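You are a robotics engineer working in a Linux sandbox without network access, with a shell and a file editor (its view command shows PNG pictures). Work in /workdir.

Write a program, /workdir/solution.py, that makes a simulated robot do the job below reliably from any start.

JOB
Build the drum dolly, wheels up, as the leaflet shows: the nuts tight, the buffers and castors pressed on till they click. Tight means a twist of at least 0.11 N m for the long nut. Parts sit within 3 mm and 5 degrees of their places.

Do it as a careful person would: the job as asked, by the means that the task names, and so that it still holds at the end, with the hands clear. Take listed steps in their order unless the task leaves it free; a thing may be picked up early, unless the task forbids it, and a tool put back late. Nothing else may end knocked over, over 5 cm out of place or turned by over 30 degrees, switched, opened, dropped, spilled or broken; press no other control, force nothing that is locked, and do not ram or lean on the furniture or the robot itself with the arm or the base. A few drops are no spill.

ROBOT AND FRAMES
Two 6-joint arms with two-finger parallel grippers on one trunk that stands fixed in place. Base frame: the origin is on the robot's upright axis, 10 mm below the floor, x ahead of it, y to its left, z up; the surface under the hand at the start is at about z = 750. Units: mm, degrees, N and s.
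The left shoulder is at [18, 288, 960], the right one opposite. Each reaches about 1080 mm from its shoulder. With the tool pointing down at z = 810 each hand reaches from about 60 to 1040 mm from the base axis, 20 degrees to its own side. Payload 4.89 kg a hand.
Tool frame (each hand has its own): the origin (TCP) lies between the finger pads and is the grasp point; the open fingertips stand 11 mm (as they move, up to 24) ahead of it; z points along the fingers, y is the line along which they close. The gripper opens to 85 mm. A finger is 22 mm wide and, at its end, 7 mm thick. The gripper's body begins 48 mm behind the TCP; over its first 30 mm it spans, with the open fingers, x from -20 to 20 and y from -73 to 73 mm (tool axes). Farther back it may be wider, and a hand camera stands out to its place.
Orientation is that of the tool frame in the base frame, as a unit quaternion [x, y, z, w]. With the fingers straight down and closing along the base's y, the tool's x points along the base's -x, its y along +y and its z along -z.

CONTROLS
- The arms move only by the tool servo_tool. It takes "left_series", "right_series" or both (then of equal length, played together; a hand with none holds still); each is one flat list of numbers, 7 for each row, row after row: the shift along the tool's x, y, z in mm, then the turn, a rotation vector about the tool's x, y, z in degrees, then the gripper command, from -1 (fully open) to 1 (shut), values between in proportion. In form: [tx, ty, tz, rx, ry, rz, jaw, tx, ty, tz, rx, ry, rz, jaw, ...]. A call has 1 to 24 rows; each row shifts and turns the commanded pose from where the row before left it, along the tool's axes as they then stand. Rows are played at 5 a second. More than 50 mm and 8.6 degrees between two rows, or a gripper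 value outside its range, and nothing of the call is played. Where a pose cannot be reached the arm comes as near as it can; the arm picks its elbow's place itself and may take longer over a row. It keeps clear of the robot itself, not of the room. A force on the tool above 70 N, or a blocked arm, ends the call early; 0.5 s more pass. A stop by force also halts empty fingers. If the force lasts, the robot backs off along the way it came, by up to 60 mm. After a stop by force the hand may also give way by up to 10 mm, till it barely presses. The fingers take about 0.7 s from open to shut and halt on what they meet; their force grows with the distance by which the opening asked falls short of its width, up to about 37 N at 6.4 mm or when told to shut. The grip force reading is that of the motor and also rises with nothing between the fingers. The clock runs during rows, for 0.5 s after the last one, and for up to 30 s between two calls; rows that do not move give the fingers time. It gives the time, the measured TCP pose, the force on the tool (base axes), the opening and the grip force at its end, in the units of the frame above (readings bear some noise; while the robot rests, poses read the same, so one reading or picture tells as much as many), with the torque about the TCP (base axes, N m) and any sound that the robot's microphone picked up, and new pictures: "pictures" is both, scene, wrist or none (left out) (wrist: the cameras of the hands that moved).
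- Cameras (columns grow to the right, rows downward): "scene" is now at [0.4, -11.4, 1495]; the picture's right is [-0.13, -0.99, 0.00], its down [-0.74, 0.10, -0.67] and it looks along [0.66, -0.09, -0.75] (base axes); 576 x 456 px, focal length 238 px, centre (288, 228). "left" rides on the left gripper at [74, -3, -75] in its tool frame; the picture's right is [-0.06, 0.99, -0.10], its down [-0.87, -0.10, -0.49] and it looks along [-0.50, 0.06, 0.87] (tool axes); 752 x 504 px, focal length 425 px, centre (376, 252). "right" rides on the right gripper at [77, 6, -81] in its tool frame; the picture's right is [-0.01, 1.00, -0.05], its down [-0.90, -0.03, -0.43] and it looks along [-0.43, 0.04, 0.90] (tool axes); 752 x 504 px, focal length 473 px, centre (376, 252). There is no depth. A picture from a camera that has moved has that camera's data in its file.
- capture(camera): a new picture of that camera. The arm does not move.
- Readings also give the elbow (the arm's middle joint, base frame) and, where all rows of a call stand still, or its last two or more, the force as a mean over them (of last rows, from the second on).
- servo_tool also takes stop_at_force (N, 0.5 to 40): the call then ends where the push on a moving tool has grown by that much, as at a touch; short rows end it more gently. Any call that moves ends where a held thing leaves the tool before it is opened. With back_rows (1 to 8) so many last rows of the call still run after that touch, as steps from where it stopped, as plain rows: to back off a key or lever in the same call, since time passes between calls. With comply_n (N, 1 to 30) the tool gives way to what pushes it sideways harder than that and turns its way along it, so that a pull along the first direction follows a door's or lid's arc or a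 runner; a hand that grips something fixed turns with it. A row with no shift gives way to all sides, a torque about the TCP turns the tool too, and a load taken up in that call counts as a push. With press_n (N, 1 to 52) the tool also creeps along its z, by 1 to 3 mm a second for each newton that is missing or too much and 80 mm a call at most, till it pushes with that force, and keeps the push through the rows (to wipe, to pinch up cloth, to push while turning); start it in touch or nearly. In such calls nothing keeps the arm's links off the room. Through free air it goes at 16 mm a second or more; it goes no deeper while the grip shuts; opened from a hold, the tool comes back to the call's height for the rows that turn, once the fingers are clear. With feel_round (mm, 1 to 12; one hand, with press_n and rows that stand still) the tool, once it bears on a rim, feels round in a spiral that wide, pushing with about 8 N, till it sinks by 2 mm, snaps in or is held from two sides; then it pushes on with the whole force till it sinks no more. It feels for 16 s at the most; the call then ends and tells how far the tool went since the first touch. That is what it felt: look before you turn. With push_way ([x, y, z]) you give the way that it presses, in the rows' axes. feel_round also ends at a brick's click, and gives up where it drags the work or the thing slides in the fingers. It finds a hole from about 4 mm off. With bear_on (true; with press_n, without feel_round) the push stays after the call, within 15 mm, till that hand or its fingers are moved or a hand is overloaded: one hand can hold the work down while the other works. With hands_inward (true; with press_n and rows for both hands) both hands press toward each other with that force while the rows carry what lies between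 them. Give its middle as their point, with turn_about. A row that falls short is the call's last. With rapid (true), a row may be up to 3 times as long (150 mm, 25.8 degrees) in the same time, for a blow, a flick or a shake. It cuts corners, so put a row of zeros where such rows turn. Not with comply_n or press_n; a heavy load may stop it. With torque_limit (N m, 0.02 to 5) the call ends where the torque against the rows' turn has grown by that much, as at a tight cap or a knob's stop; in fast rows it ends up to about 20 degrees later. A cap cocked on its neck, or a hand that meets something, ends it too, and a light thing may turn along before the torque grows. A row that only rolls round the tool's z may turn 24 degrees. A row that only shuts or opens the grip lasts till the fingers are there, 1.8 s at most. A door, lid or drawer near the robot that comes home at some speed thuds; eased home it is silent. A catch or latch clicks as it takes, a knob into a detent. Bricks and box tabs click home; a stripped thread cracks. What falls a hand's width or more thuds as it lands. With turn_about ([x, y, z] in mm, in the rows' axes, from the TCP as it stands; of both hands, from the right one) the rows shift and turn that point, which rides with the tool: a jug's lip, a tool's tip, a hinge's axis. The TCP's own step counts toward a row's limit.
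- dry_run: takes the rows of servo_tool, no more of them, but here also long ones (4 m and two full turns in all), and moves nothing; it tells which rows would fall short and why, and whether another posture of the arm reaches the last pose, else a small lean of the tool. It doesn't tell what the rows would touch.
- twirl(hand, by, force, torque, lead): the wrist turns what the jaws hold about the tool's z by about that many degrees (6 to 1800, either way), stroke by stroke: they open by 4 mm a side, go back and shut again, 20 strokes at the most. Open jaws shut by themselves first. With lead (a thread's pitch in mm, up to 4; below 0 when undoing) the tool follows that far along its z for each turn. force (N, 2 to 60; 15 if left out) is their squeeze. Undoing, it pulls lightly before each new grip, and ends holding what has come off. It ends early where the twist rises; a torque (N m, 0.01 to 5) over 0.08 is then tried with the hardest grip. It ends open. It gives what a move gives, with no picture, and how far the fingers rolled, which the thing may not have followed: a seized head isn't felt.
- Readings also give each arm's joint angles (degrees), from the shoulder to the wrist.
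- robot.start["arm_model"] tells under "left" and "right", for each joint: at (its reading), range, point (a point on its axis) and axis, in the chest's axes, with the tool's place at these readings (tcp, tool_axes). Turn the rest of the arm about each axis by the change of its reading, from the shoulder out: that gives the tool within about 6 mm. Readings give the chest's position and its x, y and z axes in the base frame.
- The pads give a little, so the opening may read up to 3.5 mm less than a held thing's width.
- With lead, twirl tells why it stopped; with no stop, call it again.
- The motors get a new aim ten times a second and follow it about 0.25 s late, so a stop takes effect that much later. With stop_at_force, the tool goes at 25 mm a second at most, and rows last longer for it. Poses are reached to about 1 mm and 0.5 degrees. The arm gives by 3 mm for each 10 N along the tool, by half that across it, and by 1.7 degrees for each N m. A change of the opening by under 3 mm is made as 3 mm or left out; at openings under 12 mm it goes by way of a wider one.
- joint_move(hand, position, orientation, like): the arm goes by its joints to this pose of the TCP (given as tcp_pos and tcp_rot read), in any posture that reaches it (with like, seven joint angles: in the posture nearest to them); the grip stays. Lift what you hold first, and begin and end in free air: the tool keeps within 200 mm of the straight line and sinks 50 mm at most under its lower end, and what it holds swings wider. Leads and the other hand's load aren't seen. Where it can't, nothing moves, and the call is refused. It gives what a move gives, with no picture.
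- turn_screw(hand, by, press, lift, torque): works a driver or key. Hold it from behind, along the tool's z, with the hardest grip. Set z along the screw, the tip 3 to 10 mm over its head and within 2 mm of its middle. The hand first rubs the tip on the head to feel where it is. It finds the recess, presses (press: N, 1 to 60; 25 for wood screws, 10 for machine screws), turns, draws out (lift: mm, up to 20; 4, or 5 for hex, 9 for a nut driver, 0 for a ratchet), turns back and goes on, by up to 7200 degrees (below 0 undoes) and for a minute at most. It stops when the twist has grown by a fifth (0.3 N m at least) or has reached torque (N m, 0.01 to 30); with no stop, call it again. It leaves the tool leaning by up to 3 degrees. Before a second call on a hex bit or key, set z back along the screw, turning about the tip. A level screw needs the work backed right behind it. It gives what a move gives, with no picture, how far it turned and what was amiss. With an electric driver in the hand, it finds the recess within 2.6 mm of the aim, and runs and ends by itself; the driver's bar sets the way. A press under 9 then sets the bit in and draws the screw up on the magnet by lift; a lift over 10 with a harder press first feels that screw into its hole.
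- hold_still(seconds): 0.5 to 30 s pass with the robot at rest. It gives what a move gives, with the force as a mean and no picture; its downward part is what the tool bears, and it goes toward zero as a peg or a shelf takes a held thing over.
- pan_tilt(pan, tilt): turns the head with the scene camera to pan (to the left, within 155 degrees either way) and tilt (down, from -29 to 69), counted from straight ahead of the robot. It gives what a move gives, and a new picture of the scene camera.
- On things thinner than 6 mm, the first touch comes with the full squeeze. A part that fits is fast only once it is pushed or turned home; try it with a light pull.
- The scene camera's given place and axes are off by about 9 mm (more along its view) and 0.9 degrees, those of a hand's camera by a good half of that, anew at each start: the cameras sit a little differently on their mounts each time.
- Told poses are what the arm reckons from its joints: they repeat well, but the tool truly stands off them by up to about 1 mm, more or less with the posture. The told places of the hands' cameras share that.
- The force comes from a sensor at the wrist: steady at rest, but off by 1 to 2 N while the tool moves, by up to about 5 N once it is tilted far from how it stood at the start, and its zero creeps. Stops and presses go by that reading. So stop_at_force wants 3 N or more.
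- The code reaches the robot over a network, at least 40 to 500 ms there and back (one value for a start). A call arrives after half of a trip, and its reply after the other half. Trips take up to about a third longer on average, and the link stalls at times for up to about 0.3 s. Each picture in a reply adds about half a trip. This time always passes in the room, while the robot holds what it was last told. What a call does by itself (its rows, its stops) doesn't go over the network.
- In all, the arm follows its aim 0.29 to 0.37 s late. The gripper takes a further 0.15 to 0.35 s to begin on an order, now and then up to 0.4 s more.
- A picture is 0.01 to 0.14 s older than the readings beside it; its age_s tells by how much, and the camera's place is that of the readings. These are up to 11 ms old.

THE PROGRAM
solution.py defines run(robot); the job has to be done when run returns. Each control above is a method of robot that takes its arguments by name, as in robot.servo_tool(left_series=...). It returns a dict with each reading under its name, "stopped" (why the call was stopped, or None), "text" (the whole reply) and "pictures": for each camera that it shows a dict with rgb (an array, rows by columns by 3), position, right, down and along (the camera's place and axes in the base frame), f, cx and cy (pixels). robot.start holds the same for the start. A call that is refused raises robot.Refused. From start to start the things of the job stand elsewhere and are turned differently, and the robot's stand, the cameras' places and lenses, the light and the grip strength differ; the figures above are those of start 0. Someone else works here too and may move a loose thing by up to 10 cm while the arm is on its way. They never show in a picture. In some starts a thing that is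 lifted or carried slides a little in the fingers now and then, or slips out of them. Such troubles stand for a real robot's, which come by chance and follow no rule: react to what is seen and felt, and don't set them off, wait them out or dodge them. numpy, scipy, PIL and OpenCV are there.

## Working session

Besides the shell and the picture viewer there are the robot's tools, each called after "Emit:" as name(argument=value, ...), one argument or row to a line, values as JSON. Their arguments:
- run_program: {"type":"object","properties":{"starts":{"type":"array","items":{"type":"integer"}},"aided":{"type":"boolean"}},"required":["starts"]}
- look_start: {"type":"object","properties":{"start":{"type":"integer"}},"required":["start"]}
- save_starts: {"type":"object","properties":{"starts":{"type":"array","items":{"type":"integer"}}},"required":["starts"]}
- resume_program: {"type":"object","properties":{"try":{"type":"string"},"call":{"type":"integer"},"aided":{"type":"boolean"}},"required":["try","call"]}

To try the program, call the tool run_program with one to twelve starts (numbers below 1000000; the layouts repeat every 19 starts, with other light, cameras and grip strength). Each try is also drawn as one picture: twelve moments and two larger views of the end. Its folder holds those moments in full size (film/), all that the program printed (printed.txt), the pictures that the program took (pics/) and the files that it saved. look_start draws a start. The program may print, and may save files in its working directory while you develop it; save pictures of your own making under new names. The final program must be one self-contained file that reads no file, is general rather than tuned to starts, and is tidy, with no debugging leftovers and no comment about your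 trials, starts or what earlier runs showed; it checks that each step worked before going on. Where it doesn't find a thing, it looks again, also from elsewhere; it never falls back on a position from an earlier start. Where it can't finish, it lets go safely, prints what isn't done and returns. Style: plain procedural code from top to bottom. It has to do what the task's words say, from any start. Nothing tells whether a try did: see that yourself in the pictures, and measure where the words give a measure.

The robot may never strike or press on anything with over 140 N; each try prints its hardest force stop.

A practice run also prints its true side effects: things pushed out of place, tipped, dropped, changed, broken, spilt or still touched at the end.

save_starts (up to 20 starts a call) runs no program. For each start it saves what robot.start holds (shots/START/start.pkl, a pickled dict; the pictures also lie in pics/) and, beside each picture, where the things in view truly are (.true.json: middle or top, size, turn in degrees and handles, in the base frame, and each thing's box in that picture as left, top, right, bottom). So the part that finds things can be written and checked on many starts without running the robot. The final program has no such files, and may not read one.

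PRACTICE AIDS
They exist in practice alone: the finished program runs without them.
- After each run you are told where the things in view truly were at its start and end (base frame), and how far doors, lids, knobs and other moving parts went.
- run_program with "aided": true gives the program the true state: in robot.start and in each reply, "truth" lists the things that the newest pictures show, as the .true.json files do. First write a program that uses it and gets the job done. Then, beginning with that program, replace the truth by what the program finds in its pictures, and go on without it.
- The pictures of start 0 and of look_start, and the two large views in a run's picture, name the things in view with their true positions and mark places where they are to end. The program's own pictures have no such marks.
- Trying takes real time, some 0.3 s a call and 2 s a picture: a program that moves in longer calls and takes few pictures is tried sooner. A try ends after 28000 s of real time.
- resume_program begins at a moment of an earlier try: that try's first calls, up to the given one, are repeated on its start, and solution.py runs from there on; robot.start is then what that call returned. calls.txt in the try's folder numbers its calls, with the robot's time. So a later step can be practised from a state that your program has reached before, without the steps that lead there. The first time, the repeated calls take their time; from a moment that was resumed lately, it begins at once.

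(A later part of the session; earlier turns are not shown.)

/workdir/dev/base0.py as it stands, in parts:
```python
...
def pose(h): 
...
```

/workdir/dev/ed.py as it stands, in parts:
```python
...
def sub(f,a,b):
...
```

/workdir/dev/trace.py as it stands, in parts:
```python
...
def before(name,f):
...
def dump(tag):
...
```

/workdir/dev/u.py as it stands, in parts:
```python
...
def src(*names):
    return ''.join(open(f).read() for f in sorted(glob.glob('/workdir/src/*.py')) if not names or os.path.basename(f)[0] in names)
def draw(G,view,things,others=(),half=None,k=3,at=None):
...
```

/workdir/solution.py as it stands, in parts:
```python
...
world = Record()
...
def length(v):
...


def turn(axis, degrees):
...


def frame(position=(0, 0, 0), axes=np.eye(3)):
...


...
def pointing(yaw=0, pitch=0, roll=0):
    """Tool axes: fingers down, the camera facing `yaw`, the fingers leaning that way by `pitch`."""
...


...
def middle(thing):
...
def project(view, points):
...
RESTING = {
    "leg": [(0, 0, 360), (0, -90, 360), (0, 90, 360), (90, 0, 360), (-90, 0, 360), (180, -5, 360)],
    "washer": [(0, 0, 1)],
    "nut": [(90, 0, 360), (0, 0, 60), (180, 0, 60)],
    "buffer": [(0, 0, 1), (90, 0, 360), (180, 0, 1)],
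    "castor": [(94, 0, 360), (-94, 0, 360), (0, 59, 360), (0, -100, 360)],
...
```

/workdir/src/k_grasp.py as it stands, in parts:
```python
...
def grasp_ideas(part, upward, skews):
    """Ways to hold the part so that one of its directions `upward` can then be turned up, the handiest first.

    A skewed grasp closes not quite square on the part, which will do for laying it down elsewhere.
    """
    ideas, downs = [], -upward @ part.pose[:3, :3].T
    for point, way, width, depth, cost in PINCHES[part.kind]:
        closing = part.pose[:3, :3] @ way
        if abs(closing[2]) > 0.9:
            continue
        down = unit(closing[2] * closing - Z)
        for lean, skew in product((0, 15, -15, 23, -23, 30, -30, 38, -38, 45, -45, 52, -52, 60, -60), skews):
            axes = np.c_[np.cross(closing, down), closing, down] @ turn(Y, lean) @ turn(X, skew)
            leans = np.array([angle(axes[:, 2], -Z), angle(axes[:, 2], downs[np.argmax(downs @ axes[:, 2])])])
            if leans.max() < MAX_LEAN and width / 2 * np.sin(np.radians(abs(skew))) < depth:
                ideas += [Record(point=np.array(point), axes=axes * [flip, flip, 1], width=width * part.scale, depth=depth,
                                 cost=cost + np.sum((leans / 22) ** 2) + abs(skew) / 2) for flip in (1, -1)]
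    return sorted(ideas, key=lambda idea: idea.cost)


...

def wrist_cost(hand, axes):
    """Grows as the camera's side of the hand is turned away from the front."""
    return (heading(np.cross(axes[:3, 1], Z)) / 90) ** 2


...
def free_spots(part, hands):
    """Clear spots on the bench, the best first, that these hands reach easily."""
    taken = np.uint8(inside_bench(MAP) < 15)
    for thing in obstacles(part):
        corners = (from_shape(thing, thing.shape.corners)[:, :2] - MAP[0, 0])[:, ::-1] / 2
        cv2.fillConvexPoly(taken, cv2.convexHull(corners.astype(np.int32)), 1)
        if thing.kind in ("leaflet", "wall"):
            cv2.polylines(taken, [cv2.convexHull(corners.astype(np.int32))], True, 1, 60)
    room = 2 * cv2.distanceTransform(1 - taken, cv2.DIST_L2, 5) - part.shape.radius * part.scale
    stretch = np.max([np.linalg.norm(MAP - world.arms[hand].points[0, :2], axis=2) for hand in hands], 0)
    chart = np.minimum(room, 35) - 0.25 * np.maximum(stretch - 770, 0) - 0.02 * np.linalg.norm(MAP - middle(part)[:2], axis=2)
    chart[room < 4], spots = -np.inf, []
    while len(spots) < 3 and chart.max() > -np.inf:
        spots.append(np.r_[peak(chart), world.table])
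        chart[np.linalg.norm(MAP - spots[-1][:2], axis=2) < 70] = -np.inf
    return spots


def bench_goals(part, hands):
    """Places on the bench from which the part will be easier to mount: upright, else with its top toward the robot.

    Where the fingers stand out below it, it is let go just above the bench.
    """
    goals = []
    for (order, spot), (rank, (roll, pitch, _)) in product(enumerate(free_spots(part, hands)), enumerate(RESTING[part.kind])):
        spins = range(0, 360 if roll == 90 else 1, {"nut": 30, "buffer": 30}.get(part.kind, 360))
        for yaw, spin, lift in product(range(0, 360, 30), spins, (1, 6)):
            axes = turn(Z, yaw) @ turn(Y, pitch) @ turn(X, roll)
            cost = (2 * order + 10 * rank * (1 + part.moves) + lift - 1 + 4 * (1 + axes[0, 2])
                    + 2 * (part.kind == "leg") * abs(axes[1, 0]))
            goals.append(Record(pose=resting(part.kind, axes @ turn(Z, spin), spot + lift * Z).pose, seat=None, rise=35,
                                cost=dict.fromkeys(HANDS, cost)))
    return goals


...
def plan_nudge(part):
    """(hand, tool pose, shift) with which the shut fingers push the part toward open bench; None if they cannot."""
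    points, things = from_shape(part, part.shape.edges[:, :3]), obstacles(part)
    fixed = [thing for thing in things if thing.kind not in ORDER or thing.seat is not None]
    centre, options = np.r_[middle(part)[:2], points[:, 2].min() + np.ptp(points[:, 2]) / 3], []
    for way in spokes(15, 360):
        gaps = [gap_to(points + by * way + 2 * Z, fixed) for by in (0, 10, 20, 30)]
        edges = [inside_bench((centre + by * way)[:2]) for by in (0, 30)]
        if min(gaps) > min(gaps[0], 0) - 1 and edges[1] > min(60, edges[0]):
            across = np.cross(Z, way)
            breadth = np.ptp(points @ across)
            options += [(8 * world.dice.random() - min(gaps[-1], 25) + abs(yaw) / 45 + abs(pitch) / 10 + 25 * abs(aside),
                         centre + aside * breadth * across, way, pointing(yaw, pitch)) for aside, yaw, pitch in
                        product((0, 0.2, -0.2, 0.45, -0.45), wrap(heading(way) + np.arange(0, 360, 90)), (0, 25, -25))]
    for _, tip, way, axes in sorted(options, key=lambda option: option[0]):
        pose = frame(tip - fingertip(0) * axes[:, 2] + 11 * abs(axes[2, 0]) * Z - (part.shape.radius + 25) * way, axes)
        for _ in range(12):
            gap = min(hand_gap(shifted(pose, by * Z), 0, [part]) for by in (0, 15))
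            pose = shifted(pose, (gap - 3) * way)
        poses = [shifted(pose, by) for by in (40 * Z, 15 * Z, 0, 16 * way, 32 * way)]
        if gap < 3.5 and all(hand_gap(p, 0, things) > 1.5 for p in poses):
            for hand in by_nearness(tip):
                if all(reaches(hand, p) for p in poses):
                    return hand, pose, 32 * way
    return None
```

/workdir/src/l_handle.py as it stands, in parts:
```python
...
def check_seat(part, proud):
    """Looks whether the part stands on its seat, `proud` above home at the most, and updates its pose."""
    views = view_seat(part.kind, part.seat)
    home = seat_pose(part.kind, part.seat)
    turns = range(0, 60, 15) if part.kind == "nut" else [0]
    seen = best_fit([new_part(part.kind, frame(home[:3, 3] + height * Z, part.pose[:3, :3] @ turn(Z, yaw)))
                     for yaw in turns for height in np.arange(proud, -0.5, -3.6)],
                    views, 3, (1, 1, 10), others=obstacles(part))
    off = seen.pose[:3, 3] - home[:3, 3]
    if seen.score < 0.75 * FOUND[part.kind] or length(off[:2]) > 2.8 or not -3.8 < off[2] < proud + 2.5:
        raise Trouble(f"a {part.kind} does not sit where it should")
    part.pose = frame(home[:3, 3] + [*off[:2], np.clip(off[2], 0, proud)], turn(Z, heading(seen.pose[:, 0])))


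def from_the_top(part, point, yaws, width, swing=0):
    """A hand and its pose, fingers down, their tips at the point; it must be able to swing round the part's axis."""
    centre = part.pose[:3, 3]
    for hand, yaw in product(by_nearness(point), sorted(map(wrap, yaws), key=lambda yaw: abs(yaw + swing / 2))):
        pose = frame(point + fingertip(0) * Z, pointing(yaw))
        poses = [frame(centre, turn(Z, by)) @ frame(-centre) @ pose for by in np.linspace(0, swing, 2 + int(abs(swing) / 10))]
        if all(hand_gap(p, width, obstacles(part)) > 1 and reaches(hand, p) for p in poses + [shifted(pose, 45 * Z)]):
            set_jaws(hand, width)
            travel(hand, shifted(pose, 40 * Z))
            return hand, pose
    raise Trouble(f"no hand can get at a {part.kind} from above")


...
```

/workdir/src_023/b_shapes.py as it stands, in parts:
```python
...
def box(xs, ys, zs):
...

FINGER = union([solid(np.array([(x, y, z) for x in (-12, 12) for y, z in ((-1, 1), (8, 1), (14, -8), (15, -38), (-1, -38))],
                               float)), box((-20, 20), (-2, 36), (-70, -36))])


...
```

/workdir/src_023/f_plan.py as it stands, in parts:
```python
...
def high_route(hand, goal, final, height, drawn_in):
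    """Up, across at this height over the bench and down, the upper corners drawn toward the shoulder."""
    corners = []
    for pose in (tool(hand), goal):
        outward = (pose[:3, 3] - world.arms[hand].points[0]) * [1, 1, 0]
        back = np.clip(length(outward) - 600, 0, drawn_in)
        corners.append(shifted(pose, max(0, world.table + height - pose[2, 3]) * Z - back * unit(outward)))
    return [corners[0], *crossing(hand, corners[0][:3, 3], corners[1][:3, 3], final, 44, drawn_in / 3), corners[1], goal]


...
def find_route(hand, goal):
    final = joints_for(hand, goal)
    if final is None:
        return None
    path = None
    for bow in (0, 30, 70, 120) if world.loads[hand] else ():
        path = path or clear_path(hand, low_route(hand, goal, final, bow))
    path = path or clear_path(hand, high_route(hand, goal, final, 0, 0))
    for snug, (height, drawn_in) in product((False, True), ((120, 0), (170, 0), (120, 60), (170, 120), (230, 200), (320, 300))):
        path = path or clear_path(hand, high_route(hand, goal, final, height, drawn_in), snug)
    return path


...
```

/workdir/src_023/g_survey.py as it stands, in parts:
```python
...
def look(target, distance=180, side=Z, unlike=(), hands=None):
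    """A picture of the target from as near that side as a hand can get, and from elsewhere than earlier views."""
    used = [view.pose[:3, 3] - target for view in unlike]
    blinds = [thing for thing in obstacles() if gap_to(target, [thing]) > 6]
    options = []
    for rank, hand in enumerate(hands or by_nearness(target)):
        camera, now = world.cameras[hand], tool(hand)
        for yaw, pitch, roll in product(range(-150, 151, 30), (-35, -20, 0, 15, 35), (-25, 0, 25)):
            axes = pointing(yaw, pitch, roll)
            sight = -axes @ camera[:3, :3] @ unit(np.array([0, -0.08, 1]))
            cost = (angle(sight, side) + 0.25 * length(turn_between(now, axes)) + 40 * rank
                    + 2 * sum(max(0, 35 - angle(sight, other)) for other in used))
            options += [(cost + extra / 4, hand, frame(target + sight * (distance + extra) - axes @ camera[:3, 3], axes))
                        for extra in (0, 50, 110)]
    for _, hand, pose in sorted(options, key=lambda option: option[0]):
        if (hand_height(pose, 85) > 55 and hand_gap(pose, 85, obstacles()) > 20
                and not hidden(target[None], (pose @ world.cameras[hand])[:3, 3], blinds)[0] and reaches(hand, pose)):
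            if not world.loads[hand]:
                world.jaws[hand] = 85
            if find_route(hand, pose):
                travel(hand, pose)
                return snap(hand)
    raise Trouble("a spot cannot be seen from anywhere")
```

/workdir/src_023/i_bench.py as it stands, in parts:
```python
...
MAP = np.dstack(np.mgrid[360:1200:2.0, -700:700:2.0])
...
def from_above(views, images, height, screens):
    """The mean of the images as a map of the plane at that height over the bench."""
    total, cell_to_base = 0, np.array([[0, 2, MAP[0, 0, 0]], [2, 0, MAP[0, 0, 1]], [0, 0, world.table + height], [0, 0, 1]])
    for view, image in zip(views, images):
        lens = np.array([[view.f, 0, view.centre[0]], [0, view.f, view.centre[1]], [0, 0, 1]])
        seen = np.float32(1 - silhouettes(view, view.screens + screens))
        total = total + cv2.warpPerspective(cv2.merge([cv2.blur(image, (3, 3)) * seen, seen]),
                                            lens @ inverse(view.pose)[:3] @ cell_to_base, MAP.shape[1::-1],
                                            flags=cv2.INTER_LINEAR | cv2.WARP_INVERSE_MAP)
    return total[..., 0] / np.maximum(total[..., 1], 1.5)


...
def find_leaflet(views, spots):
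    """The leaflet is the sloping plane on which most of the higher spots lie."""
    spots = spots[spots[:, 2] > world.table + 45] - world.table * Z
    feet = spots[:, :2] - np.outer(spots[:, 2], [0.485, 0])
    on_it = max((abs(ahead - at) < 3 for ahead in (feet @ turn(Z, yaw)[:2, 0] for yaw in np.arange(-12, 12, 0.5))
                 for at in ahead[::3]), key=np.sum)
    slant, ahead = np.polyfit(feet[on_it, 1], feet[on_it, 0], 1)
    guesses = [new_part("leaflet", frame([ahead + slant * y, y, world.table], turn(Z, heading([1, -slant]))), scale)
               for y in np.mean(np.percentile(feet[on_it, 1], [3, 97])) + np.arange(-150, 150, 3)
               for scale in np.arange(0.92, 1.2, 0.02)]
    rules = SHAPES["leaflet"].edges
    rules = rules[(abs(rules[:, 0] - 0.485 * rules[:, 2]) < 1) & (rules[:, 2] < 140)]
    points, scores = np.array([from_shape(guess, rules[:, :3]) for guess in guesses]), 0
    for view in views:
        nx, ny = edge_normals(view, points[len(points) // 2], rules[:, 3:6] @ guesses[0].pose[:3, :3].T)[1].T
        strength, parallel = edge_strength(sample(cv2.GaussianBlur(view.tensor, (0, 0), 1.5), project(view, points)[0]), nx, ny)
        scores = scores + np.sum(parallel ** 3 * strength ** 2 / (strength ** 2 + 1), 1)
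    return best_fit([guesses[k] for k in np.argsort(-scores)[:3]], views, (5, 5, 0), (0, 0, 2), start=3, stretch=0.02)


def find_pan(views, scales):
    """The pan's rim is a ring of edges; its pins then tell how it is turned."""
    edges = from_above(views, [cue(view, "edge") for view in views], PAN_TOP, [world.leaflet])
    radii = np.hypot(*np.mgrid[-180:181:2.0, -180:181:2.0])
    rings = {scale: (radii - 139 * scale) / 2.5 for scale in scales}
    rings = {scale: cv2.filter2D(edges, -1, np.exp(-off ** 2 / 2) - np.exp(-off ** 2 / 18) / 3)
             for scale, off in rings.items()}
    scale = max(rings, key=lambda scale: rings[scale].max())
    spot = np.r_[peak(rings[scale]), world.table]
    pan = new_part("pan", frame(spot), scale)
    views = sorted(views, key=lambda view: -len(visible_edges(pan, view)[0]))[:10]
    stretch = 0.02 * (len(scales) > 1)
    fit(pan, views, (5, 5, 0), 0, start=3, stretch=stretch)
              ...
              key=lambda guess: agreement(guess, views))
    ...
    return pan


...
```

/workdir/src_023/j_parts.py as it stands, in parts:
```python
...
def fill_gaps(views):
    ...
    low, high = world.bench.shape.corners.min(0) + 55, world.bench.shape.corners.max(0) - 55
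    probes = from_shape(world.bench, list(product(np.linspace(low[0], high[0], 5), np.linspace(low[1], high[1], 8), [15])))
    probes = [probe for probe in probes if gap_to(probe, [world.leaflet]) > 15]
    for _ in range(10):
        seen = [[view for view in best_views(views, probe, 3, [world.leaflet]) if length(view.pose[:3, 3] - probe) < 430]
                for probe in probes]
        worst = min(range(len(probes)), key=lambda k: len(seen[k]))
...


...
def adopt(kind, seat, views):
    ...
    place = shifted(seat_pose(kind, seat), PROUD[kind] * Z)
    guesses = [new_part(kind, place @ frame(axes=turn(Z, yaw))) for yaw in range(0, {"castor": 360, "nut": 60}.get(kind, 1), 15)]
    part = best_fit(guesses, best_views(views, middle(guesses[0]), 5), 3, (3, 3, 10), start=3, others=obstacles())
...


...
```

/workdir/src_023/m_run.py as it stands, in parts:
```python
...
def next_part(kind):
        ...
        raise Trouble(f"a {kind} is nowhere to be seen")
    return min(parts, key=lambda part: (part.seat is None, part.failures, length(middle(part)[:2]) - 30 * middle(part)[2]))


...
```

```bash
cd /workdir/dev && cp ../solution.py /tmp/before.py && python - <<'EOF'
from ed import *
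S='/workdir/src/'
sub(S+'b_shapes.py','''for x in (-12, 12) for y, z in ((-1, 1), (8, 1), (14, -8), (15, -38), (-1, -38))],
                               float)), box((-20, 20), (-2, 36), (-70, -36))])''','''for x in (-12, 12)
                                for y, z in ((-1, 1), (8, 1), (14, -8), (15, -38), (-1, -38))], float)),
                box((-20, 20), (-2, 36), (-70, -36))])''')
sub(S+'f_plan.py','''final, 44, drawn_in / 3), corners[1], goal]''','''final, 44, drawn_in / 3),
            corners[1], goal]''')
sub(S+'f_plan.py','''product((False, True), ((120, 0),''','''product((False, True),
                                            ((120, 0),''')
sub(S+'g_survey.py','''(cost + extra / 4, hand, frame(''','''(cost + extra / 4, hand,
                         frame(''')
sub(S+'i_bench.py','''[2, 0, MAP[0, 0, 1]], [0, 0, world''','''[2, 0, MAP[0, 0, 1]],
                                       [0, 0, world''')
sub(S+'i_bench.py','''(0, 0), 1.5), project(view, points)[0]), nx, ny)''','''(0, 0), 1.5),
                                                  project(view, points)[0]), nx, ny)''')
sub(S+'j_parts.py','''high[0], 5), np.linspace''','''high[0], 5),
                                                  np.linspace''')
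sub(S+'j_parts.py','''[world.leaflet]) if length(view.pose[:3, 3] - probe) < 430]
                for probe in probes]''','''[world.leaflet])
                 if length(view.pose[:3, 3] - probe) < 430] for probe in probes]''')
sub(S+'j_parts.py','''turn(Z, yaw))) for yaw in range(0, {"castor"''','''turn(Z, yaw)))
               for yaw in range(0, {"castor"''')
sub(S+'k_grasp.py','''width=width * part.scale, depth=depth,
                                 cost=cost + np.sum((leans / 22) ** 2) + abs(skew) / 2) for flip in (1, -1)]''','''width=width * part.scale,
                                 depth=depth, cost=cost + np.sum((leans / 22) ** 2) + abs(skew) / 2)
                          for flip in (1, -1)]''')
sub(S+'k_grasp.py','''    chart = np.minimum(room, 35) - 0.25 * np.maximum(stretch - 770, 0) - 0.02 * np.linalg.norm(MAP - middle(part)[:2], axis=2)''',
'''    chart = (np.minimum(room, 35) - 0.25 * np.maximum(stretch - 770, 0)
             - 0.02 * np.linalg.norm(MAP - middle(part)[:2], axis=2))''')
sub(S+'k_grasp.py','''hands)), enumerate(RESTING''','''hands)),
                                                           enumerate(RESTING''')
sub(S+'k_grasp.py','''abs(pitch) / 10 + 25 * abs(aside),
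                         centre + aside * breadth * across, way, pointing(yaw, pitch)) for aside, yaw, pitch in
''','''abs(pitch) / 10
                         + 25 * abs(aside), centre + aside * breadth * across, way, pointing(yaw, pitch))
                        for aside, yaw, pitch in
''')
sub(S+'l_handle.py','''@ pose for by in np.linspace(0, swing, 2 + int(abs(swing) / 10))]''','''@ pose
                 for by in np.linspace(0, swing, 2 + int(abs(swing) / 10))]''')
sub(S+'m_run.py','''part.failures, length(middle''','''part.failures,
                                        length(middle''')
EOF
cd /workdir; cat src/*.py > solution.py; python - <<'EOF'
import ast,symtable
a=open('/tmp/before.py').read(); b=open('/workdir/solution.py').read()
print('same ast',ast.dump(ast.parse(a))==ast.dump(ast.parse(b)), max(map(len,b.splitlines())))
t=ast.parse(b)
for f in t.body:
    if isinstance(f,ast.FunctionDef):
        st={n.id for n in ast.walk(f) if isinstance(n,ast.Name) and isinstance(n.ctx,ast.Store)}|{x.arg for x in ast.walk(f) if isinstance(x,ast.arg)}
        ld={n.id for n in ast.walk(f) if isinstance(n,ast.Name) and isinstance(n.ctx,ast.Load)}
        if st-ld-{'_'}: print(f.name,st-ld)
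import builtins,solution
for f in t.body:
    if isinstance(f,ast.FunctionDef):
        st={n.id for n in ast.walk(f) if isinstance(n,ast.Name) and isinstance(n.ctx,ast.Store)}|{x.arg for x in ast.walk(f) if isinstance(x,ast.arg)}|{x.name for x in ast.walk(f) if isinstance(x,(ast.FunctionDef,ast.ExceptHandler))}
        ld={n.id for n in ast.walk(f) if isinstance(n,ast.Name) and isinstance(n.ctx,ast.Load)}
        u=[n for n in ld-st if not hasattr(solution,n) and not hasattr(builtins,n)]
        if u: print('undefined',f.name,u)
EOF
cp -r src src_025; md5sum solution.py
```

```text
same ast True 120
wrist_cost {'hand'}
49e3796d55922ef1bddf4b89428cc14b  solution.py
```

```bash
cd /workdir && sed -i 's/def wrist_cost(hand, axes):/def wrist_cost(pose):/; s/return (heading(np.cross(axes\[:3, 1\], Z)) \/ 90) \*\* 2/return (heading(np.cross(pose[:3, 1], Z)) \/ 90) ** 2/; s/wrist_cost(hand, /wrist_cost(/g' src/k_grasp.py && grep -n -A2 "wrist_cost" src/k_grasp.py | cut -c1-150 && cat src/*.py > solution.py && cp src/* src_025/ && cd dev && export OMP_NUM_THREADS=1 OPENBLAS_NUM_THREADS=1 && timeout 500 python gp.py 12 && md5sum ../solution.py
```

```text
92:def wrist_cost(pose):
93-    """Grows as the camera's side of the hand is turned away from the front."""
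94-    return (heading(np.cross(pose[:3, 1], Z)) / 90) ** 2
--
109:            cost += idea.cost + wrist_cost(pose) + 4 * hands.index(hand) + 3 * part.failures * world.dice.random()
110-            if cost >= best.cost or not (reaches(hand, pose) and reaches(hand, clear_of(pose, 45))):
111-                continue
--
113:            ends = sorted(((cost + goal.cost[hand] + wrist_cost(end), end, goal) for end, goal in ends
114-                           if angle(end[:3, 2], -Z) < MAX_LEAN), key=lambda option: option[0])
115-            for total, end, goal in ends:
== layout 12
   leg l2 2 L0(0s) | l0 2 L0(0s) | l3 2 L0(0s) | l1 4 L0(0s)
   washer l3 1 L0(1s) | l0 1 L0(1s) | l2 2 L0(2s) | l1 1 L0(2s)
   nut r0 14 L45(0s) | r1 15 L45(0s) | r2 14 L45(0s) | lBENCH@1053,320 9 L30(2s) | r3 14 L45(0s)
   buffer r0 1 L0(0s) | l3 1 L0(1s) | l1 1 L0(1s) | l2 4 L15(3s)
   castor r2 13 L45 y0(0s) | rBENCH@914,-237 3 L3(3s) | l0 16 L45 y0(1s) | rBENCH@861,-380 12 L4(13s) | r1 13 L45 y0(0s) | rBENCH@900,-314 0 L1(2s) | r3 18 L45 y-90(1s)
247eab4c0a2ea6ef274975c43360675a  ../solution.py
```

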